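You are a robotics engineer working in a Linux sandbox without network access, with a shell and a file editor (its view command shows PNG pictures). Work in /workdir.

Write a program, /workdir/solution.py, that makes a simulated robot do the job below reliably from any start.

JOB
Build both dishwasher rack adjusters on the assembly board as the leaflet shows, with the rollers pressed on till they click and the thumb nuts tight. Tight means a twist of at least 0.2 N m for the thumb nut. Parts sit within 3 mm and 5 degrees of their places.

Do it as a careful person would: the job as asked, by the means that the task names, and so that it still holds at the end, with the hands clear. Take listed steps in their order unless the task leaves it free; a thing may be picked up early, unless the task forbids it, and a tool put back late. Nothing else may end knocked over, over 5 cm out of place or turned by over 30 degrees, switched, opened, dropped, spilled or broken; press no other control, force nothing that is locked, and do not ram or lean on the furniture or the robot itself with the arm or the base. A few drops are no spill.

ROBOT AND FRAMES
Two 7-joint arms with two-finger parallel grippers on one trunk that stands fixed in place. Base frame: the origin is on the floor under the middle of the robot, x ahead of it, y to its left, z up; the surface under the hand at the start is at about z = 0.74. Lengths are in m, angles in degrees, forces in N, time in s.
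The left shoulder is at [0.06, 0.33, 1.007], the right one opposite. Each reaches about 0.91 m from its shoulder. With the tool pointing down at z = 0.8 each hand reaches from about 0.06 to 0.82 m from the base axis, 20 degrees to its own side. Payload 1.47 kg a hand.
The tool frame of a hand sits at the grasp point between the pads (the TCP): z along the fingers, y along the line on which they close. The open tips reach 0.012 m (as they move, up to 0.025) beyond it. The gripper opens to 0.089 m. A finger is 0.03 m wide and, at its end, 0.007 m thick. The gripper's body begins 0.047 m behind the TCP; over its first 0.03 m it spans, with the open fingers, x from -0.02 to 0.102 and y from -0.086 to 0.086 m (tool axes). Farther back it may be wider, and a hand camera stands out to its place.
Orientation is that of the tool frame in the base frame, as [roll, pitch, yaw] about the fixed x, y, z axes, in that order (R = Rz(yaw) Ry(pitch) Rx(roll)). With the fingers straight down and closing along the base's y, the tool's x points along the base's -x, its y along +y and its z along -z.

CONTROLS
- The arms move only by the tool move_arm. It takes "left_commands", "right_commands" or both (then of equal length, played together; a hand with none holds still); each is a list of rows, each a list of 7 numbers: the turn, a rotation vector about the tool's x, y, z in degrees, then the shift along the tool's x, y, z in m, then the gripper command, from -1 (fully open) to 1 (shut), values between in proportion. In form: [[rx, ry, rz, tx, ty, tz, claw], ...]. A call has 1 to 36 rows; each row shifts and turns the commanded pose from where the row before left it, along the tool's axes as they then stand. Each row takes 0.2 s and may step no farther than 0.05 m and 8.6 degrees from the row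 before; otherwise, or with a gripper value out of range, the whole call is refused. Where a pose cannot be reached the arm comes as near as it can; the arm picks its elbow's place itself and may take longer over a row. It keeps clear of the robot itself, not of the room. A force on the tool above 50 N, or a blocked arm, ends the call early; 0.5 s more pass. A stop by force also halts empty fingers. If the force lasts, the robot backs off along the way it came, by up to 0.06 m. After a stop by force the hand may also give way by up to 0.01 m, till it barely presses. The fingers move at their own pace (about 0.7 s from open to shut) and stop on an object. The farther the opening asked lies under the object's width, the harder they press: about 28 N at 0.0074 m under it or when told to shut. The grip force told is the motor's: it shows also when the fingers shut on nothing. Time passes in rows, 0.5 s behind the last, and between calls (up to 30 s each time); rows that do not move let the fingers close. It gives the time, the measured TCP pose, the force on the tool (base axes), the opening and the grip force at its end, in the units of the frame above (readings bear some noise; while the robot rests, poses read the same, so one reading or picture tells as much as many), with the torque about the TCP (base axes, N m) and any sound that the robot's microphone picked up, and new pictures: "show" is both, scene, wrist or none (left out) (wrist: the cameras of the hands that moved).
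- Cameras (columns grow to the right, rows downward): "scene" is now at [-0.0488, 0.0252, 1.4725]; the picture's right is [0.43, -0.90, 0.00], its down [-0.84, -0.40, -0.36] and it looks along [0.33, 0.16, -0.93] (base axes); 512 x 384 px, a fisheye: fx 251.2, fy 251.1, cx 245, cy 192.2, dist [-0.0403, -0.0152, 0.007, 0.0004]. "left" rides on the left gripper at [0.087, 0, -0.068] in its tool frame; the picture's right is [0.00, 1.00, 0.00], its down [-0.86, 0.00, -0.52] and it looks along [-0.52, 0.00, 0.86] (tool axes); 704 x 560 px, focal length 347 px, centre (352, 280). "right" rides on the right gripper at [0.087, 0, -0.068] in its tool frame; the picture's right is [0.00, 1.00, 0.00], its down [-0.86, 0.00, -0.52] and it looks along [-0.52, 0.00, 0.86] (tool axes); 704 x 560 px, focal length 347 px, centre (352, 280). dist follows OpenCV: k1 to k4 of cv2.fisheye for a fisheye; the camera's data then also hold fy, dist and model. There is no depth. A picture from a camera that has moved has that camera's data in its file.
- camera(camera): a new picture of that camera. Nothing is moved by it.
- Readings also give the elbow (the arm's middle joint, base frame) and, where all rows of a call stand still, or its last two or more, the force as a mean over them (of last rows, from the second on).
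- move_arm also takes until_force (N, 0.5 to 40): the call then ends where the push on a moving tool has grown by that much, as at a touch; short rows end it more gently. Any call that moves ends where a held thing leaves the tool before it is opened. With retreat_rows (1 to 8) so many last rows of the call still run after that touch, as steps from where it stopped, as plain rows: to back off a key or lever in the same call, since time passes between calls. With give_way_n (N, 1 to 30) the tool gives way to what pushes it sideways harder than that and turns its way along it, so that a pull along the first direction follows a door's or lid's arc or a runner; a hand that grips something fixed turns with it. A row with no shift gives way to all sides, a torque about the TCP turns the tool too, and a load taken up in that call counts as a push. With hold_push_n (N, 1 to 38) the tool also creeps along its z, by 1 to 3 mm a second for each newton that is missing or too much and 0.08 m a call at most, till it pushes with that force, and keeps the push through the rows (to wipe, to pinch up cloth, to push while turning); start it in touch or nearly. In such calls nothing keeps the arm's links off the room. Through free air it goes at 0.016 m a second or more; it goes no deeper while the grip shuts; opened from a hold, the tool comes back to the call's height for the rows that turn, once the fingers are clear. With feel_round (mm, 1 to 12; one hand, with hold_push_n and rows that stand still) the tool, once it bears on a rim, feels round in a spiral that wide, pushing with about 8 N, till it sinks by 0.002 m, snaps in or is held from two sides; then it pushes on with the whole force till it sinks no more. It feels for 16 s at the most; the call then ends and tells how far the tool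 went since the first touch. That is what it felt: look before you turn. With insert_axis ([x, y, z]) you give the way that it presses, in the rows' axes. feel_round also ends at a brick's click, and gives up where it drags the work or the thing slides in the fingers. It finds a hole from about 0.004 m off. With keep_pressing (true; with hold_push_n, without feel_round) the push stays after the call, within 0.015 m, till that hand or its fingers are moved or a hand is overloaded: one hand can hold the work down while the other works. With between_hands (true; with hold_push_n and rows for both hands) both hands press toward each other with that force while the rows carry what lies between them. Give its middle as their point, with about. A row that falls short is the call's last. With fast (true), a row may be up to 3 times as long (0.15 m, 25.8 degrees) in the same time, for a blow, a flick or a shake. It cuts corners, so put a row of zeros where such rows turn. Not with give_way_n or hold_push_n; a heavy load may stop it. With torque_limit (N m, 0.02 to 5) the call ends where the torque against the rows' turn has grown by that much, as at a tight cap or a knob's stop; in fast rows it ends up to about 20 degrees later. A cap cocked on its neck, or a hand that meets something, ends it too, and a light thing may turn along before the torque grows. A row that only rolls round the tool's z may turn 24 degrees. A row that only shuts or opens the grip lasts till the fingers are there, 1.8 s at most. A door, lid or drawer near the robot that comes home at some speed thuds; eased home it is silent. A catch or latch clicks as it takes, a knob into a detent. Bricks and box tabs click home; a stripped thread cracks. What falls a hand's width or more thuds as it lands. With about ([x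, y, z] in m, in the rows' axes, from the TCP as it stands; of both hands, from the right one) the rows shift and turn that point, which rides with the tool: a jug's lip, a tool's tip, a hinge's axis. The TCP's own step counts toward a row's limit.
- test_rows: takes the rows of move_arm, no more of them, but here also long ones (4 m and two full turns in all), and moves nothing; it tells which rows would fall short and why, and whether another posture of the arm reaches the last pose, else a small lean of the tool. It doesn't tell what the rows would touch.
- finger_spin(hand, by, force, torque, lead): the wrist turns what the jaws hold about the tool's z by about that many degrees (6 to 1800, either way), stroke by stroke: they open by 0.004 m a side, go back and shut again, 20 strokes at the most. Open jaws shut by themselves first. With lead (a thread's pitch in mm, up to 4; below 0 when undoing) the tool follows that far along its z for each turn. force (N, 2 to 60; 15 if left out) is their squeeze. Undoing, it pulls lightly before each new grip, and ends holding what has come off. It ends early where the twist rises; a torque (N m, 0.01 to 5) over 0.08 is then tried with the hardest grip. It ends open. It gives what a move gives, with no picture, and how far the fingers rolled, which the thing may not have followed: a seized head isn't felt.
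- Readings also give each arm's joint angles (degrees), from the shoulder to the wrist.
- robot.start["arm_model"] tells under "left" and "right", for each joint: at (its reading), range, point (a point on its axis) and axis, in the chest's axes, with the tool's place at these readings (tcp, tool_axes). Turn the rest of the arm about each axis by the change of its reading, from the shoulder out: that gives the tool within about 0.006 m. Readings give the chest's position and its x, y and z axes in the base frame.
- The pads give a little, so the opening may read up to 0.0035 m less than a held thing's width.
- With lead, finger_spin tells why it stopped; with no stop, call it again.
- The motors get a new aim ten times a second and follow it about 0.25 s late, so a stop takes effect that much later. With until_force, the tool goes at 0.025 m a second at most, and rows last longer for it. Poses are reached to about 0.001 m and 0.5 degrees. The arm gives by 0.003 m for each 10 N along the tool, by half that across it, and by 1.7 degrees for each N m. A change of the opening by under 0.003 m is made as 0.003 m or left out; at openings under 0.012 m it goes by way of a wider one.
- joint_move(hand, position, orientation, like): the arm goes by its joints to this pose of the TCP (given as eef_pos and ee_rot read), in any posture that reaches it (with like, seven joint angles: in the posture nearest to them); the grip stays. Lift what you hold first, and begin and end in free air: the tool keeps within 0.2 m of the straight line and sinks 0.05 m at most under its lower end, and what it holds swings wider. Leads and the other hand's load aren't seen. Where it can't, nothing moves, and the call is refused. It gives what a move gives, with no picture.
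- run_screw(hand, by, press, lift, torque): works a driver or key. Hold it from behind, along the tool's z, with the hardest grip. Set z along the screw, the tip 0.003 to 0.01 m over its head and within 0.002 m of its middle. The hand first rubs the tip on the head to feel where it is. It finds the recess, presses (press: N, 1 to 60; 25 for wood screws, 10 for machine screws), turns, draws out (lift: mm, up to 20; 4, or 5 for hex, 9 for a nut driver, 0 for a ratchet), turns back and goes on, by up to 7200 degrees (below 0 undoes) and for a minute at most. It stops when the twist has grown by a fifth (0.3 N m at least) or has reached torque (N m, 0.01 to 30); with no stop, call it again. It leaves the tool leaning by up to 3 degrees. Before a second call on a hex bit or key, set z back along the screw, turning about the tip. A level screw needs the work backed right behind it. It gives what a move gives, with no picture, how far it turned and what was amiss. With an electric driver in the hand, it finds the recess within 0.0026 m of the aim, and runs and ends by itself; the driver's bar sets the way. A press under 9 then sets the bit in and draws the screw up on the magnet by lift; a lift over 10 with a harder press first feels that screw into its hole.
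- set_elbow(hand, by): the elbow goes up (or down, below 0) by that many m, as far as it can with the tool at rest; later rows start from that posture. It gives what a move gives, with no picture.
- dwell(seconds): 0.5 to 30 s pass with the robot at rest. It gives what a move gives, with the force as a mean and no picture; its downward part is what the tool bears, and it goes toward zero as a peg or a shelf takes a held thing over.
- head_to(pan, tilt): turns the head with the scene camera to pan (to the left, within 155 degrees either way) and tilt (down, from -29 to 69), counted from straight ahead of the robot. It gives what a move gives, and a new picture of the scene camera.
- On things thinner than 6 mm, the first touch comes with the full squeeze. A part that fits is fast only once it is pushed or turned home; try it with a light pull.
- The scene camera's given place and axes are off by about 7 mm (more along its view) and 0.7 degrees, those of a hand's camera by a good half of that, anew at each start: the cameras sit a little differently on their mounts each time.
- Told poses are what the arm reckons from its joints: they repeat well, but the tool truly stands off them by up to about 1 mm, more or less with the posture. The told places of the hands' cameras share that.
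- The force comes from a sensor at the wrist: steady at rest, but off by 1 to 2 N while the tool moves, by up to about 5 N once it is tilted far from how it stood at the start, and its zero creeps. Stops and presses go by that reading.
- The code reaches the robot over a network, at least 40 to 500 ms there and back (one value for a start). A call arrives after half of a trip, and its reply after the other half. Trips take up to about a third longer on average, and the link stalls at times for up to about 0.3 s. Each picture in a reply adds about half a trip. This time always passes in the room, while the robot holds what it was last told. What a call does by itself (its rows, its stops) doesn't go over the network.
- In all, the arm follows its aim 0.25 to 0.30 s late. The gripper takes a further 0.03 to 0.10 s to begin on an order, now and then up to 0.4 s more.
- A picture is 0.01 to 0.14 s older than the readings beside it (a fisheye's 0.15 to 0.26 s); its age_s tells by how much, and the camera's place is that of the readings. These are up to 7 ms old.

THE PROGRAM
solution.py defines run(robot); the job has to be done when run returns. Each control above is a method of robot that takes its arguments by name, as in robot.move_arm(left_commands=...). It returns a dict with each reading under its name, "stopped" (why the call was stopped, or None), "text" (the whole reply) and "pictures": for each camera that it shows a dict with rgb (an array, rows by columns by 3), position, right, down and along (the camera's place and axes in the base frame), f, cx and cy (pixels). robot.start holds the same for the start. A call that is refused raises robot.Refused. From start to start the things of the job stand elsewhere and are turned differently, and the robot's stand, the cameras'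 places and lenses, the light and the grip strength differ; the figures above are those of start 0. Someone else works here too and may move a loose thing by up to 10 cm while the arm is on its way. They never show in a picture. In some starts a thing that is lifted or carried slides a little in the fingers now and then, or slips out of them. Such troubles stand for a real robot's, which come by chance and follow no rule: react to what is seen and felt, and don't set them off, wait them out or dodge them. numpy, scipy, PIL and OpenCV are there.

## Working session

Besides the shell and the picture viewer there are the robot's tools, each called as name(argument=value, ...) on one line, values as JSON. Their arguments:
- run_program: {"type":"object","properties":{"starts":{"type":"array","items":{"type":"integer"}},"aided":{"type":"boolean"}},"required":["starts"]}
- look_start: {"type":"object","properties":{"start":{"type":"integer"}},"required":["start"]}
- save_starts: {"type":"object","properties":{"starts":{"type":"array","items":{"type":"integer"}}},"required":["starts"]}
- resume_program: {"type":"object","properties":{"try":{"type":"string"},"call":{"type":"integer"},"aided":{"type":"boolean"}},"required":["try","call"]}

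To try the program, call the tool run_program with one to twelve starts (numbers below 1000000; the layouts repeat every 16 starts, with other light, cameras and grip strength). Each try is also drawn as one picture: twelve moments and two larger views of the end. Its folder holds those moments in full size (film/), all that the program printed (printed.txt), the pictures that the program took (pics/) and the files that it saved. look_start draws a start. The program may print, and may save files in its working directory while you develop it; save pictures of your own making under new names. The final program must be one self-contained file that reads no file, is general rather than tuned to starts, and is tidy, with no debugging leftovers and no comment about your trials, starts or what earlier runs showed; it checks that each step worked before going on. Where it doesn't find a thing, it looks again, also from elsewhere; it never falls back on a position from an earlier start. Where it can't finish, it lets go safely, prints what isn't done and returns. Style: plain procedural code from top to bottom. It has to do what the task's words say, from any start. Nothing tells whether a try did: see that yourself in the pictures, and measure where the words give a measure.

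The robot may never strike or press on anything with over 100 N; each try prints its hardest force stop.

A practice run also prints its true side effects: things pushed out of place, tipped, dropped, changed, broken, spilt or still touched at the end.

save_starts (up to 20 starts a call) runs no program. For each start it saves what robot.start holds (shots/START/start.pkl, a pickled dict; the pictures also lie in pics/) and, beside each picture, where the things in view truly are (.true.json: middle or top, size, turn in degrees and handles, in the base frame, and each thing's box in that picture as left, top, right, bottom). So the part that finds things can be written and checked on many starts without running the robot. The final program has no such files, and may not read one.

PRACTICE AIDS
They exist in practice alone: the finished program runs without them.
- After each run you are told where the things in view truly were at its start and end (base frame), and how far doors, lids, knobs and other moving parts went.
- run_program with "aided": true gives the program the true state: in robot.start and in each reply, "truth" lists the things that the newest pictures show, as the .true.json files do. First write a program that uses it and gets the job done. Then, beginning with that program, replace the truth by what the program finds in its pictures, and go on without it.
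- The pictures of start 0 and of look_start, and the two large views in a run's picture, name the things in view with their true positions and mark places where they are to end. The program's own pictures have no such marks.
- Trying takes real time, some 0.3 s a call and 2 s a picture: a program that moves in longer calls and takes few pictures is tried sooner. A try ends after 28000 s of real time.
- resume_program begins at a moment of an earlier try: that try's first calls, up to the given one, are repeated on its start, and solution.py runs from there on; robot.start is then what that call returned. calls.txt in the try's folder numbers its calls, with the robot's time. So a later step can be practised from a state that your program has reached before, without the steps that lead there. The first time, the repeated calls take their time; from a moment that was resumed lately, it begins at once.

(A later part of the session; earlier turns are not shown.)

```bash
cd /workdir/dev; cat c_move.py d_see.py
```

```text
# ---------------------------------------------------------------- moving the arms

HANDS = ("left", "right")
SIDE = {"left": 1, "right": -1}
OPEN = 0.0887
REACH = 0.634
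REST_JOINTS = [-55, 40, 60, 105, -50, 55, 40]
ARMS = {}
WORLD = {}


def tool_pose(position, yaw=0.0, tilt=0.0):
    """Fingers down and the camera on the far side; tilt leans the fingers away from the robot."""
    return frame(position, (0, 0, yaw)) @ frame(turn=(0, -tilt, 0)) @ frame(turn=(180, 0, 0))


def spare_reach(hand, pose):
    """How much farther the arm could stretch at this tool pose."""
    axis = pose[:3, 2]
    arm = pose[:3, 3] - 0.247 * axis - (0.06, 0.33 * SIDE[hand], 1.007)
    along = arm @ axis
    return REACH - np.hypot(along, np.linalg.norm(arm - along * axis) - 0.076)


def within_reach(hand, pose):
    """The pose, drawn toward the shoulder as far as the arm needs."""
    while spare_reach(hand, pose) < 0.005:
        inward = np.array([0.06, 0.33 * SIDE[hand], pose[2, 3]]) - pose[:3, 3]
        pose = shifted(pose, 0.004 * inward / np.linalg.norm(inward))
    return pose


def take_readings(reply):
    for hand, arm in ARMS.items():
        arm["pose"] = frame(reply[hand + "_eef_pos"])
        arm["pose"][:3, :3] = Rotation.from_euler("xyz", reply[hand + "_ee_rot"], degrees=True).as_matrix()
        arm["force"] = np.array(reply.get(hand + "_mean force", reply[hand + "_ft_force"]))
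        arm["moment"] = np.array(reply[hand + "_moment"])
        arm["opening"] = reply[hand + "_grip_width"]
        arm["grip"] = reply[hand + "_grasp_force"]
        arm["joints"] = reply[hand + "_joint angles"]
    WORLD["heard"] += str(reply.get("heard", ""))
    return reply


def between(start, end, step, turn):
    """Evenly spaced poses from start to end, the end included."""
    shift, rotation = end[:3, 3] - start[:3, 3], turn_of(end @ inverse(start))
    count = max(1, int(np.ceil(max(np.linalg.norm(shift) / step, np.linalg.norm(rotation) / turn))))
    return [shifted(turned(start, rotation * k / count, start[:3, 3]), shift * k / count)
            for k in range(1, count + 1)]


def mismatch(a, b):
    """How far two poses differ, with half a degree counted as a millimetre."""
    change = inverse(a) @ b
    return np.hypot(np.linalg.norm(change[:3, 3]), 2 * MM * np.linalg.norm(turn_of(change)))


def move(robot, hand, goals, opening=None, step=0.04, turn=8.0, still=0, **options):
    """Leads the tool through the poses; returns the last reply, which tells why it stopped early."""
    arm = ARMS[hand]
    if opening is not None:
        arm["claw"] = float(np.clip(1 - 2 * opening / OPEN, -1, 1))
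    path = [arm["aim"]]
    for goal in goals:
        path += between(path[-1], goal, step, turn)
    path += [path[-1]] * still
    for first in range(1, len(path), 36):
        rows, aim = [], arm["aim"]
        for pose in path[first:first + 36]:
            change = inverse(aim) @ pose
            rotation, shift = turn_of(change).round(1), change[:3, 3].round(4)
            rows.append([*rotation.tolist(), *shift.tolist(), arm["claw"]])
            aim = aim @ frame(shift, rotation)
        reply = take_readings(robot.move_arm(**{hand + "_commands": rows}, **options))
        if reply["stopped"]:
            passed = [pose for pair in zip(path[first - 1:first + 35], path[first:]) for pose in between(*pair, 0.0002, 0.5)]
            aim = min(passed, key=lambda pose: mismatch(pose, arm["pose"]))
        astray = mismatch(aim, arm["pose"]) > 0.005 and np.linalg.norm(arm["force"]) < 4
        arm["aim"] = arm["pose"] if astray else aim
        if reply["stopped"]:
            break
    return reply


def rest(robot, hand, rows=1):
    return move(robot, hand, [], still=rows)


def set_opening(robot, hand, opening):
    return move(robot, hand, [], opening=opening, still=1)


def circles(pose, radii):
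    """Poses a sixth of a turn apart on level circles round a pose."""
    return [shifted(pose, carry(flat(0, 0, 0, 60 * k), (radius, 0, 0))) for k, radius in enumerate(radii)]


def aim_for(hand, goal):
    """What to ask of the arm so that it comes to the goal, going by how far it has lately stood off its aim."""
    return ARMS[hand]["offset"] @ goal


def note_offset(hand, weight):
    arm = ARMS[hand]
    expected = aim_for(hand, arm["pose"])
    better = turned(expected, weight * turn_of(arm["aim"] @ inverse(expected)), expected[:3, 3])
    arm["offset"] = shifted(better, weight * (arm["aim"][:3, 3] - expected[:3, 3])) @ inverse(arm["pose"])


def steer(robot, hand, goal, tolerance=0.6 * MM, tries=3):
    """Brings the tool to the goal by its readings; the joints stick a little, so these are averaged."""
    arm = ARMS[hand]
    for count in range(tries):
        note_offset(hand, 1 / (count + 1))
        move(robot, hand, [aim_for(hand, goal)], step=0.01, still=1)
        trace("  steer", (goal[:3, 3] - arm["pose"][:3, 3]) / MM, turn_of(goal @ inverse(arm["pose"])))
        if mismatch(goal, arm["pose"]) < 1.5 * tolerance:
            break
    note_offset(hand, 1 / (count + 2))


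def travel(robot, hand, goal, height, opening=None):
    """Goes up to the height, across, and down to the goal."""
    here = ARMS[hand]["aim"]
    ends = [within_reach(hand, raised(pose, max(0.0, height - pose[2, 3]))) for pose in (here, goal)]
    if opening is not None:
        if ends[0][2, 3] > here[2, 3] + 0.002:
            move(robot, hand, ends[:1])
    return move(robot, hand, ends + [goal], opening=opening, still=3)


def rest_pose(hand):
    return tool_pose((0.58, 0.30 * SIDE[hand], 0.93), 0, 10)


def take_posture(robot, hand):
    """Brings the arm to its rest pose with the elbow out and every joint well inside its range."""
    arm = ARMS[hand]
    goal = rest_pose(hand)
    for _ in range(3):
        try:
            angles = Rotation.from_matrix(goal[:3, :3]).as_euler("xyz", degrees=True)
            take_readings(robot.joint_move(hand=hand, position=goal[:3, 3].tolist(), orientation=angles.tolist(),
                                           like=REST_JOINTS))
            arm["aim"] = arm["pose"]
            if apart(arm["pose"], goal) < 0.01:
                return
        except robot.Refused as refusal:
            print("joint move refused:", refusal)
        halfway = (goal[:3, 3] - arm["aim"][:3, 3]) * (0.7, 0.7, 0) + 0.03 * UP
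        move(robot, hand, [turned(shifted(arm["aim"], halfway), (0, 0, -20), arm["aim"][:3, 3] + halfway)])
    raise RuntimeError("the %s arm can't take its working posture" % hand)


def told_camera(picture):
    pose = frame(picture["position"])
    pose[:3, :3] = Rotation.from_matrix(np.stack([picture[k] for k in ("right", "down", "along")], 1)).as_matrix()
    return pose


def look(robot, hand):
    """A picture of the hand's camera with its corrected place."""
    arm = ARMS[hand]
    picture = robot.camera(camera=hand)["pictures"][hand]
    told = told_camera(picture)
    smooth = cv2.GaussianBlur(picture["rgb"].astype(np.float32), (0, 0), 0.7)
    return {"rgb": picture["rgb"], "smooth": smooth, "hsv": cv2.cvtColor(smooth / 255, cv2.COLOR_RGB2HSV),
            "f": picture["f"], "centre": np.array([picture["cx"], picture["cy"]]), "hand": hand,
            "told": told, "camera": told @ arm["correction"], "tool": told @ inverse(arm["mount"]),
            "fingers": fingers(arm["opening"])}


def viewpoint(hand, target, distance, yaw=0.0, tilt=20.0):
    """A reachable tool pose from which the camera sees the target clear of the fingers."""
    pose = tool_pose((0, 0, 0), yaw, tilt)
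    camera = pose @ ARMS[hand]["mount"]
    return within_reach(hand, shifted(pose, np.asarray(target) - carry(camera, (0, -0.15 * distance, distance))))


# ---------------------------------------------------------------- finding things in pictures

# Ranges of hue (degrees), saturation and value; each further range widens the search.
COLOURS = {
    "board": [(28, 60, 0.15, 0.68, 0.55, 1)],
    "tray": [(75, 198, 0.15, 1, 0, 1)],
    "carrier": [(0, 360, 0, 0.15, 0.2, 1), (195, 420, 0, 0.28, 0.15, 1)],
    "cover": [(203, 240, 0.3, 1, 0.2, 1)],
    "slider": [(44, 68, 0.62, 1, 0.3, 1), (52, 68, 0.4, 1, 0.8, 1)],
    "pawl": [(340, 371, 0.45, 1, 0.2, 1)],
    "roller": [(0, 360, 0, 0.12, 0.75, 1), (0, 360, 0, 0.2, 0.55, 1)],
    "nut": [(12, 42, 0.72, 1, 0.4, 1), (14, 36, 0.55, 1, 0.9, 1), (14, 44, 0.33, 1, 0.85, 1)],
    "button": [(0, 360, 0, 1, 0, 0.14), (0, 360, 0, 0.3, 0, 0.33)],
    "spring": [(0, 360, 0, 0.12, 0.15, 1), (0, 360, 0, 0.24, 0.15, 1)],
}
KINDS = ("carrier", "cover", "slider", "pawl", "roller", "nut", "button", "spring")
ROUND = ("roller", "nut", "button", "spring")
DIRECTIONS = 12
BORDER = 200


def colour_mask(view, ranges):
    """Which pixels have a colour within these ranges."""
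    hue, saturation, value = np.moveaxis(view["hsv"], 2, 0)
    mask = np.zeros(hue.shape, bool)
    for h0, h1, s0, s1, v0, v1 in ranges:
        mask |= ((hue - h0) % 360 <= h1 - h0) & (saturation >= s0) & (saturation <= s1) & (value >= v0) & (value <= v1)
    square = np.ones((3, 3), np.uint8)
    mask = cv2.morphologyEx(mask.astype(np.uint8), cv2.MORPH_CLOSE, square, iterations=2)
    return cv2.morphologyEx(mask, cv2.MORPH_OPEN, square)


def silhouette(view, things):
    """The pixels that these (shape, pose) pairs cover."""
    mask = np.zeros(view["rgb"].shape[:2], np.uint8)
    for shape, pose in things:
        for solid in shape["solids"]:
            pixels = np.clip(project(view, carry(pose, solid["corners"])), -3000, 3000)
            cv2.fillConvexPoly(mask, cv2.convexHull(np.round(pixels * 8).astype(np.int32)), 1, shift=3)
    return mask


def finger_mask(view, margin):
    return cv2.dilate(silhouette(view, [(view["fingers"], view["tool"])]), np.ones((2 * margin + 1,) * 2, np.uint8))


def edge_maps(view, cell):
    """For each direction, how clearly an edge faces that way in each cell; middling where nothing can be seen."""
    known = view.setdefault("edges", {})
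    if not known:
        gx, gy = (cv2.Sobel(view["smooth"], -1, *order, scale=1 / 8) for order in ((1, 0), (0, 1)))
        xx, xy, yy = (np.einsum("ijk,ijk->ij", *pair) for pair in ((gx, gx), (gx, gy), (gy, gy)))
        angles = np.arange(DIRECTIONS, dtype=np.float32) * np.float32(np.pi / DIRECTIONS)
        strength = np.stack([np.sqrt(np.abs(c * c * xx + 2 * c * s * xy + s * s * yy))
                             for c, s in zip(np.cos(angles), np.sin(angles))])
        maps = np.clip((strength - 3) / 15, 0, 1) * (strength > 0.95 * strength.max(0))
        maps[:, finger_mask(view, 3) > 0] = 0.4
        known[1] = np.pad(maps, ((0, 0), (BORDER, BORDER), (BORDER, BORDER)), constant_values=0.4)
    if cell not in known:
        known[cell] = [cv2.dilate(m, np.ones((2 * cell - 1,) * 2, np.uint8))[::cell, ::cell].copy() for m in known[1]]
    return known[cell]


def slide_over(view, shape, poses, point, span):
    """Slides the shape's edges over the picture, up to span from the point: (score, pose) for each of the poses."""
    pixels_per_metre = view["f"] / np.linalg.norm(point - view["camera"][:3, 3])
    cell = int(np.clip(shape["radius"] * pixels_per_metre / 25, 1, 5))
    reach = int(min(span * pixels_per_metre, 90) / cell) + 1
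    maps = edge_maps(view, cell)
    open_view = dict(view, tool=raised(view["tool"], 10.0))
    results = []
    for pose in poses:
        _, pixels, normals, _ = visible_edges(open_view, shape, pose, (), margin=-90)
        facing = np.round(np.arctan2(normals[:, 1], normals[:, 0]) / np.pi * DIRECTIONS).astype(int) % DIRECTIONS
        corners = np.round((pixels + BORDER) / cell).astype(int) - reach
        total = np.zeros((2 * reach + 1,) * 2, np.float32)
        for direction, (column, row) in zip(facing, corners):
            total += maps[direction][row:row + 2 * reach + 1, column:column + 2 * reach + 1]
        _, score, _, at = cv2.minMaxLoc(cv2.blur(total, (2, 2)))
        moved = on_level(view, project(view, point) + (np.array(at) - 0.5 - reach) * cell, point[2])
        results.append((score / max(len(pixels), 1), shifted(pose, moved - point)))
    return sorted(results, key=lambda result: -result[0]), cell


def shown_share(view, shape, pose, others=()):
    """How much of the shape's outline is in the picture and not behind something."""
    whole = visible_edges(dict(view, tool=raised(view["tool"], 10.0)), shape, pose, (), margin=-1000)[0]
    return len(visible_edges(view, shape, pose, others)[0]) / max(len(whole), 1)


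def blobs(view, kind, others):
    """Patches of the kind's colour, those of the surest colour first."""
    free = (1 - finger_mask(view, 4)) * (1 - silhouette(view, others))
    for count in range(len(COLOURS[kind])):
        labels = cv2.connectedComponents(colour_mask(view, COLOURS[kind][:count + 1]) * free)[1]
        for label in np.flatnonzero(np.bincount(labels.ravel())[1:] > 40) + 1:
            yield labels == label


def spot(view, kind, level, others=(), rests=(np.eye(4),)):
    """The things of this kind in the picture; level gives the height of the ground at a point, or None."""
    shape = SHAPES[kind]
    middle = shape["corners"].mean(0)
    found = []
    for blob in blobs(view, kind, others):
        for _ in range(2):
            blob &= silhouette(view, [(shape, pose) for pose in found]) == 0
            if blob.sum() < 40:
                break
            pixel = np.argwhere(blob).mean(0)[::-1]
            z = level(on_level(view, pixel, WORLD["desk"] + 0.015))
            if z is None:
                break
            point = on_level(view, pixel, z + middle[2])
            poses = [flat(0, 0, z, yaw) @ rest for rest in rests
                     for yaw in ((0,) if kind in ROUND and abs(rest[2, 2]) > 0.99 else range(0, 360, 6))]
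            poses = [shifted(pose, (point - carry(pose, middle)) * (1, 1, 0)) for pose in poses]
            area = max(silhouette(view, [(shape, poses[0])]).sum(), 1)
            if not 0.12 < blob.sum() / area < 3:
                break
            guesses, cell = slide_over(view, shape, poses, point, min(1.2 * shape["radius"], 0.03))
            spread = (4, 4, 0.3, 0.05, 0.05, 0.01 if len(poses) == 1 else 4)
            fits = [fit(view, shape, pose, spread, others, reach=2 + 1.5 * cell)
                    for score, pose in guesses[:3] if score > max(0.42, 0.8 * guesses[0][0])]
            pose, support = max(fits, key=lambda result: result[1], default=(poses[0], 0.0))
            if (support < 0.6 or shown_share(view, shape, pose, others) < 0.6
                    or np.sum(blob * silhouette(view, [(shape, pose)])) < 0.12 * area
                    or any(apart(pose, other) < shape["radius"] for other in found)):
                break
            found.append(pose)
    return found
```

```bash
cd /workdir/dev; cat e_setup.py f_grasp.py
```

```text
# ---------------------------------------------------------------- the board, the trays and the loose parts

BOARD_THICKNESS = 0.020
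TRAY_FLOOR = 0.004
SAFE = 0.87


def find_slab(views, kind, z, y_range):
    """The best place for the board or a tray on a map of the desk, and how well it fits (0 to 1)."""
    cell, half = 0.003, SHAPES[kind]["corners"].max(0)[:2]
    xs, ys = np.arange(0.3, 1.1, cell), np.arange(-0.9, 0.9, cell)
    grid = np.stack([*np.meshgrid(xs, ys, indexing="ij"), np.full((len(xs), len(ys)), z)], -1)
    votes = np.zeros(grid.shape[:2], np.float32)
    for view in views:
        seen = 1.0 - finger_mask(view, 12)
        seen[[0, -1]] = seen[:, [0, -1]] = 0
        votes += sample(((colour_mask(view, COLOURS[kind]) * 2.0 - 1) * seen).astype(np.float32), project(view, grid))
    votes = np.clip(votes, -1, 1)
    span = np.arange(-0.24, 0.2401, cell)
    across = np.stack(np.meshgrid(span, span, indexing="ij"), -1)
    best = (-1.0, None)
    for yaw in range(-30, 31, 2):
        outside = (np.abs(across @ flat(0, 0, 0, yaw)[:2, :2]) - half).max(-1)
        pattern = np.select([outside < -0.02, outside < 0, outside < 0.015], [0.3, 1.0, -1.0]).astype(np.float32)
        score = cv2.filter2D(votes, -1, pattern / np.abs(pattern).sum(), borderType=cv2.BORDER_CONSTANT)
        score[:, (ys < y_range[0]) | (ys > y_range[1])] = -1
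        row, column = np.unravel_index(score.argmax(), score.shape)
        if score[row, column] > best[0]:
            best = (score[row, column], flat(xs[row], ys[column], z, yaw))
    return best[1], best[0]


def look_at(robot, hand, target, distance, yaw=0.0, tilt=20.0):
    travel(robot, hand, viewpoint(hand, target, distance, yaw, tilt), SAFE, OPEN)
    return look(robot, hand)


def find_board(robot):
    """Looks from more and more places till the board stands out."""
    views = []
    for y in (0.17, 0.0, 0.4):
        for hand in HANDS:
            views.append(look_at(robot, hand, (0.68, y * SIDE[hand], WORLD["desk"]), 0.34))
            travel(robot, hand, rest_pose(hand), SAFE)
        board, score = find_slab(views, "board", WORLD["desk"] + BOARD_THICKNESS, (-0.5, 0.5))
        trace("board", board[:3, 3], yaw_of(board), score)
        if score > 0.55:
            return board
    raise RuntimeError("the assembly board is not to be seen")


def calibrate(robot, hand, board):
    """Finds how the hand's camera truly sits, and the board as this arm reckons it, from the printed outlines."""
    arm, shape = ARMS[hand], SHAPES["board"]
    target = carry(board, (-0.01, 0.07 * SIDE[hand], 0))
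    for distance in (0.19, 0.23, 0.17):
        matches = []
        for yaw, tilt in ((75, 5), (0, 38), (0, 0), (-75, 5), (-20, 22)):
            view = look_at(robot, hand, target, distance, yaw * SIDE[hand], tilt)
            guesses = [shifted(board, depth * view["camera"][:3, 2]) for depth in (-0.012, 0, 0.012)]
            guesses = [fit(view, shape, guess, (6, 6, 6, 0.4, 0.4, 2), reach=16)[0] for guess in guesses]
            pose, support = max((fit(view, shape, guess, (3, 3, 3, 0.5, 0.5, 1)) for guess in guesses),
                                key=lambda result: result[1])
            trace("calibration view", hand, support, pose[:3, 3], turn_of(pose), arm["joints"])
            if support > 0.55:
                matches.append((view, *match_edges(view, shape, pose, (), 1.5)))
        if len(matches) < 4:
            continue

        def unpack(values):
            return frame(values[:3] * MM, values[3:6]), board @ flat(*values[6:9] * MM, values[9])

        def misfit(values):
            correction, pose = unpack(values)
            errors = [values[:6] / ([10] * 3 + [1] * 3), values[10:]]
            for (view, points, found, normals, weight), slop in zip(matches, values[10:].reshape(-1, 6)):
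                camera = view["told"] @ frame(slop[:3] * 0.15 * MM, slop[3:] * 0.03) @ correction
                error = ((project(dict(view, camera=camera), carry(pose, points)) - found) * normals).sum(1)
                errors.append(np.arcsinh(error * weight * 2) / 2)
            return np.concatenate(errors)

        result = least_squares(misfit, np.zeros(10 + 6 * len(matches)), x_scale="jac")
        trace("calibration", hand, result.x[:10], np.abs(result.x[10:]).max(), np.median(np.abs(result.fun)))
        if np.median(np.abs(result.fun)) < 0.55:
            arm["correction"], arm["board"] = unpack(result.x)
            WORLD["desk"] = arm["board"][2, 3] - BOARD_THICKNESS
            return
    raise RuntimeError("the %s camera can't make out the board's outlines" % hand)


def find_tray(robot, hand):
    """Finds the tray on this hand's side of the board."""
    arm, views = ARMS[hand], []
    y = arm["board"][1, 3]
    for x, aside in ((0.0, 0.31), (-0.1, 0.25), (0.0, 0.45)):
        views.append(look_at(robot, hand, carry(arm["board"], (x, aside * SIDE[hand], 0)), 0.29, tilt=20))
        tray, score = find_slab(views, "tray", WORLD["desk"] + TRAY_FLOOR, sorted((y, y + SIDE[hand])))
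        patch = cv2.GaussianBlur(colour_mask(views[-1], COLOURS["tray"]) * np.float32(255), (0, 0), 1.0)
        tray, support = fit(dict(views[-1], smooth=np.dstack([patch] * 3)), SHAPES["tray outline"], tray,
                            (6, 6, 0.01, 0.01, 0.01, 3), reach=14)
        trace("tray", hand, tray[:3, 3], yaw_of(tray), score, support)
        if score > 0.3 and support > 0.45:
            arm["tray"] = tray
            return
    raise RuntimeError("the %s tray is not to be seen" % hand)


def over(kind, pose, point, margin=0.0):
    """Whether the point lies over the board or tray at this pose."""
    return np.all(np.abs(carry(inverse(pose), point)[:2]) < SHAPES[kind]["corners"].max(0)[:2] + margin)


def tray_level(hand):
    tray = ARMS[hand]["tray"]
    return lambda point: tray[2, 3] if over("tray", tray, point, 0.015) else None


def shapes_of(parts):
    return [(SHAPES[kind], pose) for kind, pose in parts]


def note_parts(view, parts, level, kinds=KINDS):
    """The list of loose parts, brought up to date by what the picture shows."""
    kept = []
    for kind, pose in parts:
        others = shapes_of(part for part in parts if part[1] is not pose)
        if shown_share(view, SHAPES[kind], pose, others) > 0.75:
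            spread = (2, 2, 0.1, 0.05, 0.05, 0.01 if kind in ROUND else 2)
            seen, support = fit(view, SHAPES[kind], pose, spread, others)
            if support < 0.4:
                continue
            pose = shifted(seen, UP * (pose[2, 3] - seen[2, 3]))
        kept.append((kind, pose))
    for kind in kinds:
        for pose in spot(view, kind, level, shapes_of(kept)):
            if all(depth_outside(shape, carry(inverse(place), carry(pose, [UP * 0.002])))[0] > 0.002
                   for shape, place in shapes_of(kept)):
                kept.append((kind, shifted(pose, UP * (level(pose[:3, 3]) or pose[2, 3]) - UP * pose[2, 3])))
    return kept


def survey(robot, hand):
    """Looks the tray over, from further sides while a part that is still needed is missing."""
    arm = ARMS[hand]
    arm["loose"] = []
    for number, (x, y, yaw) in enumerate(((0.07, 0, 0), (-0.10, 0, 0), (-0.01, 0, 0), (0.09, 0.06, 50),
                                          (-0.09, 0.06, 50), (-0.09, -0.06, -50), (0.09, -0.06, -50))):
        view = look_at(robot, hand, carry(arm["tray"], (x, y, 0)), 0.22, yaw, 22 if x > 0 else 10)
        arm["loose"] = note_parts(view, arm["loose"], tray_level(hand), [k for k in KINDS if k in arm["needed"]])
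        kinds = [kind for kind, _ in arm["loose"]]
        if number > 0 and all(kinds.count(kind) >= arm["needed"].count(kind) for kind in KINDS):
            break
    trace("survey", hand, number, [(k, *np.round(p[:2, 3], 4).tolist(), round(yaw_of(p))) for k, p in arm["loose"]])


# ---------------------------------------------------------------- taking a part

# Where the pads hold each kind (mm): the point between them, the width there, the heights at which the fingers may
# end, the height over its seat at which the part is let go, and the height at which it meets its pin or channel.
GRIPS = {
    "carrier": {"at": (8, 0), "width": 56, "lows": (0.9,), "drop": 0, "entry": 10},
    "roller": {"at": (0, 0), "width": 30.2, "lows": (1, 9), "drop": 0, "entry": 12},
    "slider": {"at": (0, -2.3), "width": 18.4, "lows": (7.2,), "drop": 0, "entry": 6},
    "pawl": {"at": (0, 0), "width": 14, "lows": (8.5,), "drop": 6.5, "entry": 14},
    "spring": {"at": (0, 0), "width": 11.6, "lows": (4,), "drop": 11.5, "entry": 18},
    "button": {"at": (0, 0), "width": 15.2, "lows": (5, 9), "drop": 0, "entry": 7},
    "cover": {"at": (-2, 15), "width": 11.6, "lows": (5.5,), "drop": 0, "entry": 16},
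    "nut": {"at": (0, 0), "width": 25.8, "lows": (14.5,), "drop": 6.5, "entry": 12},
}


def standing(hand):
    """The board and all that has been built on it, as (kind, pose)."""
    parts = [("board", ARMS[hand]["board"])]
    for arm in ARMS.values():
        parts += [(kind, arm["station"] @ seat) for kind, seat in arm["built"]]
    return parts


def columns(parts, near):
    """The solids of these parts that lie near a point, each drawn down to the desk, as one shape."""
    planes = [np.array([[0, 0, 1, 1 - WORLD["desk"]]])]
    for shape, pose in shapes_of(parts):
        for solid in shape["solids"]:
            corners = carry(pose, solid["corners"])
            gap = np.maximum(corners.min(0) - near, near - corners.max(0))[:2]
            if gap.max() < 0.06 and corners[:, 2].max() > near[2] + 0.2 * MM:
                hull = ConvexHull(np.vstack([corners, corners * (1, 1, 0)]))
                planes.append(np.unique(hull.equations.round(6), axis=0))
    return {"planes": np.vstack(planes), "first": np.cumsum([0] + [len(p) for p in planes[:-1]])}


def finger_points(opening):
    x, back, out, side = (grid.ravel() for grid in np.meshgrid(
        np.linspace(-15.5, 15.5, 11), (0, 3, 7, 12, 19, 28, 37, 48), (0, 0.5, 1), (-1, 1)))
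    thickness = np.interp(back, (0, 36, 37, 48), (7.5, 12.2, 20, 28))
    points = np.stack([x * MM, side * (opening / 2 + out * thickness * MM), tip_depth(opening) - back * MM], 1)
    return points[(back == 0) | (out == 1) | (np.abs(x) > 15)]


def clearance(shape, tool, opening):
    return depth_outside(shape, carry(tool, finger_points(opening))).min()


def pinch_pose(point, width, yaw, tilt):
    """The tool pose at which the pads close on the vertical through this point, their lowest corner at its height."""
    lead = np.clip(0.0025 / np.tan(np.radians(abs(tilt)) + 1e-6), 0.005, 0.0155)
    pose = tool_pose((0, 0, 0), yaw, tilt)
    corner = carry(pose, (-0.0155 * np.sign(tilt + 0.1), 0, tip_depth(width)))
    return shifted(pose, point - corner - carry(flat(0, 0, 0, yaw), (lead * np.sign(tilt + 0.1), 0, 0)))


def rate_stance(hand, kind, part, around, low, tilt, yaw, gaps):
    """The cost of the fingers standing at this part, the tool's pose, and the best opening that frees the part."""
    grip = GRIPS[kind]
    width = grip["width"] * MM
    tool = pinch_pose(carry(part, np.array([*grip["at"], low]) * MM), width, yaw, tilt)
    spare = min(spare_reach(hand, raised(tool, height)) for height in (0, 0.04))
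    if spare < 0.004 or abs(yaw) > 135:
        return np.inf, tool, width
    shut = clearance(around, tool, width)
    room, opening = max((min(shut, clearance(around, tool, width + 2 * gap), gap + 0.0015), width + 2 * gap)
                        for gap in np.array(gaps) * MM)
    cost = (yaw / 100) ** 2 + max(0, 3.5 - room / MM) ** 2 / 4 + max(0, 1 - spare / 0.02) + 5 * (room < 0)
    return cost, tool, opening


def plan_grasp(hand, kind, part, seat):
    """The best way to hold this part so that the arm reaches it and its seat and the fingers have room at both."""
    arm, grip = ARMS[hand], GRIPS[kind]
    things = standing(hand) + [("tray", arm["tray"])] + [other for other in arm["loose"] if other[1] is not part]
    release = raised(seat, grip["drop"] * MM)
    ends = [(part, columns(things, part[:3, 3]), (2, 3.5, 5)),
            (release, columns(things, seat[:3, 3]), (2, 3) if grip["width"] > 12.5 else (6,))]
    best = {"cost": np.inf}
    for low, tilt in itertools.product(grip["lows"], (10, 15, 5, 20, 0, 25, 30, 35)):
        cost = abs(tilt - (0 if kind == "nut" else 10)) / 12 + grip["lows"].index(low)
        if cost >= best["cost"]:
            continue
        yaws = [range(-90, 91, 10) if kind in ROUND else [yaw_of(pose)] for pose, _, _ in ends]
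        pick, place = (min((rate_stance(hand, kind, pose, around, low, tilt, yaw, gaps) for yaw in choices),
                           key=lambda rated: rated[0]) for (pose, around, gaps), choices in zip(ends, yaws))
        if cost + pick[0] + place[0] < best["cost"]:
            best = {"cost": cost + pick[0] + place[0], "pick": pick[1], "open": pick[2], "place": place[1],
                    "free": place[2], "part": part, "low": low, "tilt": tilt}
    trace("plan", kind, best["cost"], best.get("low"), best.get("tilt"), *([yaw_of_tool(best["pick"]), yaw_of_tool(best["place"]), best["open"], best["free"]] if "pick" in best else []))
    return best


def yaw_of_tool(tool):
    return np.degrees(np.arctan2(tool[0, 1], -tool[1, 1]))


def lower(robot, hand, goal, force=3.0, step=0.0012):
    """Goes down to the goal unless something is in the way; returns the height at which it ended or touched."""
    arm = ARMS[hand]
    reply = move(robot, hand, [aim_for(hand, goal)], step=step, until_force=force)
    height = arm["pose"][2, 3] - goal[2, 3]
    trace("lower", bool(reply["stopped"]), (arm["pose"][:3, 3] - goal[:3, 3]) / MM, arm["force"], sounds(reply))
    if reply["stopped"]:
        rest(robot, hand)
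        arm["aim"] = raised(arm["aim"], aim_for(hand, arm["pose"])[2, 3] - arm["aim"][2, 3])
        trace("   settled", (arm["pose"][:3, 3] - goal[:3, 3]) / MM, arm["force"])
    return height


def holds(hand, kind):
    return -0.004 < ARMS[hand]["opening"] - GRIPS[kind]["width"] * MM < 0.002


def fetch(robot, hand, kind, seat):
    """Picks up a part of this kind for this seat; returns the plan with the part's pose in the hand, or None."""
    arm = ARMS[hand]
    for _ in range(6):
        if not any(other == kind for other, _ in arm["loose"]):
            survey(robot, hand)
        plans = [plan_grasp(hand, kind, pose, seat) for other, pose in arm["loose"] if other == kind]
        plan = min(plans, key=lambda plan: plan["cost"], default={"cost": np.inf})
        if plan["cost"] == np.inf:
            return None
        hover = raised(plan["pick"], 0.035)
        travel(robot, hand, hover, SAFE, min(OPEN, plan["open"] + 0.03))
        before = len(arm["loose"])
        arm["loose"] = note_parts(look(robot, hand), arm["loose"], tray_level(hand), ())
        if len(arm["loose"]) < before:
            survey(robot, hand)
            continue
        part = min((pose for other, pose in arm["loose"] if other == kind), key=lambda pose: apart(pose, plan["part"]))
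        trace("seen", kind, (part[:3, 3] - plan["part"][:3, 3]) / MM, yaw_of(part) - yaw_of(plan["part"]))
        pick = part @ inverse(plan["part"]) @ plan["pick"]
        above = raised(pick, SHAPES[kind]["height"] - plan["low"] * MM + 0.003 if kind != "carrier" else 0.02)
        move(robot, hand, [above], opening=plan["open"], still=2)
        steer(robot, hand, above, 0.8 * MM, 2)
        if lower(robot, hand, pick, step=0.002) > 0.0015:
            move(robot, hand, [hover])
            survey(robot, hand)
            continue
        set_opening(robot, hand, 0.0)
        trace("shut", kind, arm["opening"], arm["grip"], arm["force"], (arm["pose"][:3, 3] - pick[:3, 3]) / MM, arm["joints"])
        if holds(hand, kind):
            view = look(robot, hand)
            guess = shifted(part, view["tool"][:3, 1] * ((view["tool"][:3, 3] - pick[:3, 3]) @ view["tool"][:3, 1]))
            seen, support = fit(view, SHAPES[kind], guess, (1, 1, 0.1, 0.1, 0.1, 0.01 if kind in ROUND else 1.5))
            trace("gripped", support, (seen[:3, 3] - part[:3, 3]) / MM, turn_of(seen @ inverse(part)))
            plan["grip"] = inverse(view["tool"]) @ (seen if support > 0.5 else part)
            arm["loose"] = [other for other in arm["loose"] if other[1] is not part]
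            move(robot, hand, [raised(arm["aim"], 0.015)], step=0.005)
            trace("lifted", arm["opening"], arm["force"])
            return plan
        set_opening(robot, hand, plan["open"])
        move(robot, hand, [hover])
        survey(robot, hand)
    return None
```

```bash
cd /workdir/dev; cat g_place.py h_run.py trace.py all.py dbg.py show.py x2.py x3.py
```

```text
# ---------------------------------------------------------------- putting a part in its place

def seat_at(x, y, z):
    return flat(x * MM, y * MM, z * MM)


SEATS = {"carrier": [seat_at(0, 0, 0)], "roller": [seat_at(*at, 6) for at in AXLES], "slider": [seat_at(-12, 15, 5)],
         "spring": [seat_at(*SPRING_POST, 5)], "pawl": [seat_at(*PAWL_PIN, 5)], "button": [seat_at(*SPRING_POST, 16)],
         "cover": [seat_at(-16.05, 0, 20)], "nut": [seat_at(*at, 24) for at in STUDS]}


def levelled(pose, like):
    """The pose laid flat at the height of another."""
    return flat(pose[0, 3], pose[1, 3], like[2, 3], yaw_of(pose))


def find_station(view, hand, extra=()):
    """Follows the board and this hand's carrier in the picture; returns the station as seen there, or None."""
    arm = ARMS[hand]
    board, support = arm["board"], 0.0
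    for spread, reach in (((4, 4, 0.1, 0.02, 0.02, 1.5), 12), ((1, 1, 0.3, 0.05, 0.05, 0.4), 4)):
        change = board @ inverse(arm["board"])
        others = [(shape, change @ pose) for shape, pose in shapes_of(standing(hand)[1:])] + list(extra)
        board, support = fit(view, SHAPES["board"], board, spread, others, reach)
    change = levelled(board, arm["board"]) @ inverse(arm["board"])
    trace("  board", support, (board[:3, 3] - arm["board"][:3, 3]) / MM, turn_of(change)[2])
    if support < 0.45:
        return None
    for other in ARMS.values():
        other["board"], other["station"] = change @ other["board"], change @ other["station"]
    if not arm["built"]:
        return board @ seat_at(0, STATIONS[hand], 0)
    others = shapes_of((kind, arm["station"] @ seat) for kind, seat in arm["built"][1:]) + list(extra)
    pins = carry(arm["station"], (0.053, 0, 0))
    station, support = max((fit(view, SHAPES["carrier"], turned(arm["station"], UP * yaw, pins),
                                (0.7, 0.7, 0.3, 0.05, 0.05, 0.7), others, 4, pivot=pins) for yaw in (0, -1, 1)),
                           key=lambda result: result[1])
    trace("  station", support, (station[:3, 3] - arm["station"][:3, 3]) / MM, yaw_of(station) - yaw_of(arm["station"]))
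    if support < 0.5:
        return None
    arm["station"] = levelled(station, arm["station"])
    return station


def line_up(robot, hand, kind, plan, seat):
    """The tool pose that seats the held part, as one picture shows them both."""
    arm, shape = ARMS[hand], SHAPES[kind]
    view = look(robot, hand)
    guess = view["tool"] @ plan["grip"]
    held, support = fit(view, shape, guess, (0.5, 0.3, 0.15, 0.3, 0.5, 0.01 if kind in ROUND else 0.3), axes=view["tool"])
    trace("  held", kind, support, (inverse(view["tool"]) @ held - plan["grip"])[:3, 3] / MM, turn_of(held))
    if support < 0.5:
        held = guess
    station = find_station(view, hand, [(shape, held)])
    goal = (arm["station"] if station is None else station) @ seat
    turn = 0.0 if kind in ROUND else wrap(yaw_of(goal) - yaw_of(held))
    return shifted(turned(view["tool"], UP * turn, held[:3, 3]), goal[:3, 3] - held[:3, 3])


def work_in(robot, hand, goal, slack, overrun):
    """Lowers the held part till the tool is within slack of the goal, feeling round lightly wherever it catches."""
    arm = ARMS[hand]
    radius, lowest = 1.0 * MM, np.inf
    while radius < 3 * MM:
        height = lower(robot, hand, raised(goal, -overrun)) - overrun
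        if height < slack:
            return True
        radius = 1.0 * MM if height < lowest - 2 * MM else radius + 0.45 * MM
        lowest = min(lowest, height)
        middle = aim_for(hand, raised(goal, height - 2 * MM))
        move(robot, hand, circles(middle, [radius] * 8) + [middle], still=1)
        trace("  felt", radius / MM, (arm["pose"][:3, 3] - goal[:3, 3]) / MM, arm["force"])
    return False


def press_roller(robot, hand, seat, tool):
    """Presses on the roller with the shut finger tips till it snaps onto its axle."""
    arm = ARMS[hand]
    top = carry(arm["station"] @ seat, UP * SHAPES["roller"]["height"])
    turn = frame((0, 0, 0), turn_of(tool))
    touch = shifted(turn, top - carry(turn, (-0.0155 if lean_of(tool) < 177.5 else 0, 0, tip_depth(0))))
    move(robot, hand, [aim_for(hand, raised(touch, 0.008))], opening=0.0, still=4)
    for force in (22, 34):
        if "snap" not in WORLD["heard"]:
            lower(robot, hand, raised(touch, -0.03), force, 0.0015)
    trace("pressed", WORLD["heard"], (arm["pose"][:3, 3] - touch[:3, 3]) / MM, arm["force"])
    move(robot, hand, [raised(touch, 0.03)], step=0.01)
    return "snap" in WORLD["heard"]


# ---------------------------------------------------------------- screwing a nut down

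PITCH = 1.0 * MM
THREAD = 6 * MM
TIGHT = 0.2


def nut_hold(nut, yaw, tilt):
    return pinch_pose(carry(nut, 0.016 * UP), GRIPS["nut"]["width"] * MM, yaw, tilt)


def stroke_range(hand, nut):
    """A tilt at which the hand can swing far round the nut, and the yaws at which a stroke begins and ends."""
    choices = []
    for tilt in range(0, 36, 5):
        yaws = [yaw for yaw in range(-90, 91, 5) if spare_reach(hand, nut_hold(nut, yaw, tilt)) > 0.01]
        if yaws:
            choices.append((yaws[-1] - yaws[0] - 3 * tilt, tilt, yaws[-1], yaws[0]))
    return max(choices)[1:]


def swing(robot, hand, nut, tilt, yaw, push=0.0, opening=None, turn=20.0, **options):
    """Turns the hand round the nut's axis to this yaw, sinking by push on the way; the fingers move first."""
    arm = ARMS[hand]
    start = yaw_of_tool(arm["aim"])
    shares = np.linspace(0, 1, int(abs(yaw - start) / turn) + 2)[1:]
    poses = [aim_for(hand, raised(nut_hold(nut, start + share * (yaw - start), tilt), -push * min(1, 3 * share)))
             for share in shares]
    return move(robot, hand, [arm["aim"]] * (opening is not None) + poses, opening, turn=turn + 4, still=2,
                fast=turn > 8, **options)


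def twist_on(hand, nut):
    """The twist that the nut takes from the hand."""
    arm = ARMS[hand]
    return (arm["moment"] + np.cross(arm["pose"][:3, 3] - nut[:3, 3], arm["force"]))[2]


def screw_down(robot, hand, seat):
    """Runs the nut down its stud stroke by stroke and tightens it; tells whether it took the twist asked for."""
    arm = ARMS[hand]
    loose = (GRIPS["nut"]["width"] + 8) * MM
    tilt, first, last = stroke_range(hand, arm["station"] @ seat)
    trace("strokes", tilt, first, last)
    turns, snug = 0.0, False
    nut = raised(arm["station"] @ seat, THREAD)
    move(robot, hand, [nut_hold(nut, yaw_of_tool(arm["aim"]), tilt)], opening=loose)
    for count in range(60):
        swing(robot, hand, nut, tilt, first, opening=loose)
        if count % 4 == 0 or snug:
            note_offset(hand, 0.5)
            view = look(robot, hand)
            find_station(view, hand, [(SHAPES["nut"], nut)])
            nut = raised(arm["station"] @ seat, max(THREAD - turns * PITCH, 0))
            seen, support = fit(view, SHAPES["nut"], nut, (0.3, 0.3, 3, 0.1, 0.1, 0.01))
            trace("nut", turns, support, (seen[:3, 3] - (arm["station"] @ seat)[:3, 3]) / MM, arm["joints"])
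        if snug or turns > 10:
            break
        snug = bool(swing(robot, hand, nut, tilt, last, 1.5 * MM, 0.0, torque_limit=0.15)["stopped"])
        turns += (first - yaw_of_tool(arm["pose"])) / 360
        trace("  stroke", turns, snug, arm["force"], twist_on(hand, nut), arm["opening"], (arm["pose"][:3, 3] - nut_hold(nut, yaw_of_tool(arm["pose"]), tilt)[:3, 3]) / MM)
        nut = raised(arm["station"] @ seat, max(THREAD - turns * PITCH, 0))
    idle = twist_on(hand, nut)
    reply = swing(robot, hand, nut, tilt, last + 40, 0.0, 0.0, 7.0, torque_limit=0.4)
    twists = []
    for yaw in range(last + 36, last - 1, -4):
        swing(robot, hand, nut, tilt, yaw, turn=7.0)
        twists.append(twist_on(hand, nut) - idle)
    trace("twists", bool(reply["stopped"]), idle, np.array(twists), arm["grip"])
    set_opening(robot, hand, loose)
    return np.convolve(twists, (0.5, 0.5), "valid").max() > TIGHT


def install(robot, hand, kind, seat):
    arm, grip = ARMS[hand], GRIPS[kind]
    plan = fetch(robot, hand, kind, arm["station"] @ seat)
    if plan is None:
        raise RuntimeError("no %s for the %s adjuster is to be had" % (kind, hand))
    WORLD["heard"] = ""
    travel(robot, hand, raised(plan["place"], (grip["entry"] + 8 - grip["drop"]) * MM), SAFE)
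    trace("arrived", arm["opening"], arm["force"])
    if not holds(hand, kind):
        look(robot, hand)
        checkpoint(robot, "lost")
        look_at(robot, hand, arm["board"][:3, 3], 0.25)
        look_at(robot, hand, plan["part"][:3, 3], 0.25)
        raise RuntimeError("lost")
    tool = line_up(robot, hand, kind, plan, seat)
    steer(robot, hand, raised(tool, (grip["entry"] + 2.5) * MM))
    if not work_in(robot, hand, raised(tool, grip["drop"] * MM), 2 * MM, 0 if grip["drop"] else MM):
        checkpoint(robot, "stuck")
        raise RuntimeError("stuck")
    trace("down", kind, (arm["pose"][:3, 3] - tool[:3, 3]) / MM, arm["force"], arm["moment"])
    set_opening(robot, hand, plan["free"])
    if kind == "nut":
        checkpoint(robot, "nut on")
        if not screw_down(robot, hand, seat):
            raise RuntimeError("nut not tight")
    move(robot, hand, [raised(arm["aim"], 0.035)], step=0.01)
    if kind == "roller":
        press_roller(robot, hand, seat, tool)
    move(robot, hand, [], opening=0.06, still=3)
    view = look(robot, hand)
    if kind == "carrier":
        arm["built"].append((kind, seat))
    station = find_station(view, hand, [(SHAPES[kind], arm["station"] @ seat)] if kind != "carrier" else [])
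    if kind != "carrier":
        seen, support = fit(view, SHAPES[kind], arm["station"] @ seat, (1, 1, 2, 1, 1, 0.01 if kind in ROUND else 2), shapes_of(standing(hand)[1:]))
        trace("placed", kind, support, (inverse(arm["station"] @ seat) @ seen)[:3, 3] / MM, turn_of(inverse(arm["station"]) @ seen))
        arm["built"].append((kind, seat))
    arm["needed"].remove(kind)




# ---------------------------------------------------------------- the job

def set_up(robot):
    WORLD.update(desk=0.74, heard="")
    for hand in HANDS:
        ARMS[hand] = {"claw": -1.0, "correction": np.eye(4), "offset": np.eye(4), "built": [], "loose": [],
                      "needed": [kind for kind, seats in SEATS.items() for _ in seats]}
    take_readings(robot.start)
    for hand, arm in ARMS.items():
        arm["aim"] = arm["pose"]
        take_posture(robot, hand)
        rest(robot, hand, 4)
        arm["mount"] = inverse(arm["pose"]) @ told_camera(robot.camera(camera=hand)["pictures"][hand])
        trace("mount", arm["mount"][:3, 3], turn_of(arm["mount"]))
    board = find_board(robot)
    for hand, arm in ARMS.items():
        calibrate(robot, hand, board)
        arm["station"] = arm["board"] @ seat_at(0, STATIONS[hand], 0)
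        find_tray(robot, hand)
        survey(robot, hand)
        travel(robot, hand, rest_pose(hand), SAFE)


def steps():
    """The leaflet's steps in their order, as (hand, kind, seat)."""
    order = [(hand, kind) for kind in ("carrier", "roller") for hand in HANDS]
    order += [("left", kind) for kind in ("slider", "spring", "pawl", "button", "cover", "nut")]
    order += [("right", kind) for kind in ("slider", "pawl", "spring", "button", "cover", "nut")]
    return [(hand, kind, seat) for hand, kind in order for seat in SEATS[kind]]


def run(robot):
    set_up(robot)
    work(robot)


def work(robot):
    for hand, kind, seat in steps():
        if any(kind == other and np.allclose(seat, place) for other, place in ARMS[hand]["built"]):
            continue
        checkpoint(robot, "begin %s %s" % (hand, kind))
        for other in HANDS:
            if other != hand and apart(ARMS[other]["aim"], rest_pose(other)) > 0.01:
                travel(robot, other, rest_pose(other), SAFE)
        install(robot, hand, kind, seat)
    for hand in HANDS:
        travel(robot, hand, rest_pose(hand), SAFE)
    trace("=== done")


import pickle as _pk, base64 as _b64, traceback as _tb, sys as _sys
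np.set_printoptions(precision=4, suppress=True, linewidth=250)
_look, _run = look, run
_N = {'pic': 0, 'time': 0.0, 'call': 0}
_LOG = open('trace.txt', 'w')
def _fmt(x):
    if isinstance(x, (float, np.floating)): return '%.4g' % x
    if isinstance(x, np.ndarray): return '[' + ' '.join(('%.4f' if np.abs(x).max() < 1.0 and np.abs(x).max() > 0.5 and abs(x[-1]) > 0.7 else '%.2f') % v for v in x.ravel()) + ']'
    return str(x)
def trace(*a):
    print('%.0fs c%d p%d' % (_N['time'], _N['call'], _N['pic']), *[_fmt(x) for x in a], file=_LOG, flush=True)
def sounds(reply):
    return [l for l in reply['text'].split('\n') if l.startswith('heard')]
def checkpoint(robot, name):
    trace('=== ' + name)
    loc = {k: v for k, v in _sys._getframe(1).f_locals.items() if k not in ('robot', 'arm', 'view', 'reply', 'r', 'v') and not callable(v)}
    _pk.dump((ARMS, WORLD, _N, loc), open('c%04d.pkl' % _N['call'], 'wb'))
def look(robot, hand, *a, **k):
    v = _look(robot, hand, *a, **k)
    _N['pic'] += 1
    d = {k: v[k] for k in ('f', 'centre', 'hand', 'told', 'camera', 'tool')}
    d['opening'] = ARMS[hand]['opening']; d['time'] = _N['time']
    d['jpg'] = cv2.imencode('.jpg', v['rgb'][:, :, ::-1], [cv2.IMWRITE_JPEG_QUALITY, 95, cv2.IMWRITE_JPEG_SAMPLING_FACTOR, cv2.IMWRITE_JPEG_SAMPLING_FACTOR_444])[1]
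    d['ARMS'] = ARMS; d['WORLD'] = WORLD
    _pk.dump(d, open('v%03d.pkl' % _N['pic'], 'wb'))
    return v
class _Proxy:
    def __init__(self, robot):
        self._r = robot; self.start = robot.start; self.Refused = robot.Refused; self._t = open('replies.txt', 'w')
    def __getattr__(self, name):
        def call(**k):
            _N['call'] += 1
            r = getattr(self._r, name)(**k)
            _N['time'] = r.get('time_s', _N['time'])
            print('## c%d' % _N['call'], name, {a: (len(b) if 'commands' in a else b) for a, b in k.items()}, '\n' + r['text'], file=self._t, flush=True)
            if name != 'camera' and (sounds(r) or (r.get('stopped') and 'until_force' not in k)): trace('!!', name, r.get('stopped'), sounds(r))
            return r
        return call
def run(robot):
    robot = _Proxy(robot)
    try:
        if _STATE:
            a, w, n, loc = _pk.loads(_b64.b64decode(_STATE))
            ARMS.update(a); WORLD.update(w); _N.update(n); WORLD.setdefault('heard', '')
            for arm in ARMS.values():
                if np.shape(arm.get('offset')) != (4, 4): arm['offset'] = np.eye(4)
            resumed(robot, loc)
        else:
            _run(robot)
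    except Exception:
        trace(_tb.format_exc()); print(_tb.format_exc()[-600:])
def resumed(robot, loc):
    work(robot)
_STATE = None
for f in ('a_geom','b_fit','c_move','d_see','e_setup','f_grasp','g_place','dbg'): exec(open('/workdir/dev/'+f+'.py').read())
import time,sys
np.set_printoptions(precision=4, suppress=True, linewidth=250)
def trace(*a): print(*[round(float(x),4) if isinstance(x,(float,np.floating)) else x for x in a])
def use(run,i):
    v=lv(run,i); ARMS.update(v['ARMS']); WORLD.update(v['WORLD']); return v
import pickle
def load(p): return pickle.load(open(p,'rb'))
def mkview(pic, opening=0.0887, mount=None):
    cam=np.eye(4); cam[:3,:3]=Rotation.from_matrix(np.stack([pic['right'],pic['down'],pic['along']],1)).as_matrix(); cam[:3,3]=pic['position']
    if mount is None:
        mount=np.eye(4); mount[:3,:3]=Rotation.from_matrix(np.array([[0,1,0],[-.8556,0,-.5177],[-.5177,0,.8556]]).T).as_matrix(); mount[:3,3]=[0.0875,0,-0.068]
        mount=mount@frame([0.0009,0.0019,0.00265],[-.17,.04,.1])
    return dict(camera=cam,f=pic['f'],centre=np.array([pic['cx'],pic['cy']]),rgb=pic['rgb'],smooth=cv2.GaussianBlur(pic['rgb'].astype(np.float32),(0,0),0.7),tool=cam@inverse(mount),fingers=fingers(opening))
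def overlay(view, items, others=(), size=500, margin=20, crop=True, hull=False):
    px=[visible_edges(view,s,p,others)[1] for s,p in items]
    allp=np.vstack(px) if px else np.zeros((0,2))
    if len(allp)==0 or not crop: c=view['centre'];h=352
    else:
        c=(allp.min(0)+allp.max(0))/2;h=(allp.max(0)-allp.min(0)).max()/2+margin
    k=size/2/h
    M=np.array([[k,0,size/2-k*c[0]],[0,k,size/2-k*c[1]]])
    im=cv2.warpAffine(view['rgb'][:,:,::-1],M,(size,size),flags=cv2.INTER_CUBIC)
    for j,P in enumerate(px):
        for p in P@M[:,:2].T+M[:,2]: cv2.circle(im,(int(p[0]*16),int(p[1]*16)),16,[(255,0,255),(0,255,0),(0,255,255),(255,255,0)][j%4],-1,cv2.LINE_AA,4)
    if hull:
        for s in view['fingers']['solids']:
            P=project(view,carry(view['tool'],s['corners']))@M[:,:2].T+M[:,2]
            cv2.polylines(im,[cv2.convexHull(P.astype(np.int32))],True,(0,0,255),1)
    return im
def sheet(ims,cols,path):
    ims=list(ims)+[np.zeros_like(ims[0])]*(-len(ims)%cols)
    cv2.imwrite(path,np.vstack([np.hstack(ims[i:i+cols]) for i in range(0,len(ims),cols)]))
def lv(run,i):
    import glob
    d=load(sorted(glob.glob(f'/workdir/runs/{run}*'),key=len)[0]+f'/v{i:03d}.pkl')
    d['rgb']=cv2.imdecode(d['jpg'],1)[:,:,::-1].copy(); d['smooth']=cv2.GaussianBlur(d['rgb'].astype(np.float32),(0,0),0.7); d['fingers']=fingers(d['opening']); d['hsv']=cv2.cvtColor(d['smooth']/255,cv2.COLOR_RGB2HSV)
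    return d
exec(open('/workdir/dev/all.py').read())
# show.py run zoom n1 n2 ...
run,zoom=sys.argv[1],float(sys.argv[2]); ims=[]
for i in sys.argv[3:]:
    v=lv(run,int(i)); im=v['rgb'][:,:,::-1].copy()
    if zoom>1:
        c=project(v,carry(v['tool'],(0,0,0.032))); k=zoom*500/560
        im=cv2.warpAffine(im,np.array([[k,0,250-k*c[0]],[0,k,250-k*c[1]]]),(500,500),flags=cv2.INTER_CUBIC)
    else: im=cv2.resize(im,(587,467),interpolation=cv2.INTER_AREA)
    cv2.putText(im,i,(5,20),0,.7,(255,0,255),2); ims.append(im)
sheet(ims,min(3,len(ims)) if len(ims)!=4 else 2,'/tmp/s.png')
def resumed(robot, loc):
    hand='left'; arm=ARMS[hand]; tool=loc['tool']; axis=loc['axis']
    def rep(tag,r=None):
        p=arm['pose']; want=turned(tool,UP*wrap(yaw_of_tool(p)-yaw_of_tool(tool)),axis)
        m=arm['moment']+np.cross(p[:3,3]-axis,arm['force'])
        trace(tag,yaw_of_tool(p),arm['force'],m,arm['opening'],arm['grip'],r and r['stopped'],r and sounds(r))
    def at(yaw,h): return aim_for(hand,raised(turned(tool,UP*(yaw-yaw_of_tool(tool)),axis),h))
    def arc(y0,y1,h0,h1,d=7.9):
        n=int(np.ceil(abs(y1-y0)/d))
        return [at(y0+(y1-y0)*k/n,h0+(h1-h0)*k/n) for k in range(1,n+1)]
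    y=50
    r=move(robot,hand,arc(y,0,0,0),still=2); y=0; rep('tight',r)
    for k in range(25):
        r=move(robot,hand,arc(y,y-4,0,0),still=2); y-=4; rep('tight',r)
        if abs(arm['moment'][2])>0.9: break
    rest(robot,hand,10); rep('wait')
    move(robot,hand,[],opening=0.033,still=3); rep('open')
    find_station(look(robot,hand),hand,[(SHAPES['nut'],flat(*axis))])
    move(robot,hand,[raised(arm['aim'],.05)])
    move(robot,hand,[],opening=0.06,still=3); look(robot,hand)
def resumed(robot, loc):
    hand='right'; arm=ARMS[hand]; kind='pawl'
    GRIPS['pawl'].update(lows=(1.5,),drop=14)
    plan=fetch(robot,hand,kind,arm['station']@SEATS[kind][0])
    travel(robot, hand, raised(plan["place"], 0.01), SAFE)
    trace('arrived',arm['opening'])
    v=look(robot,hand)
    held,sup=fit(v,SHAPES[kind],v['tool']@plan['grip'],(3,.5,3,1,5,2),axes=v['tool'],reach=10)
    trace('up',arm['opening'],arm['force'],sup,(inverse(v['tool'])@held-plan['grip'])[:3,3]/MM,turn_of(held))
```

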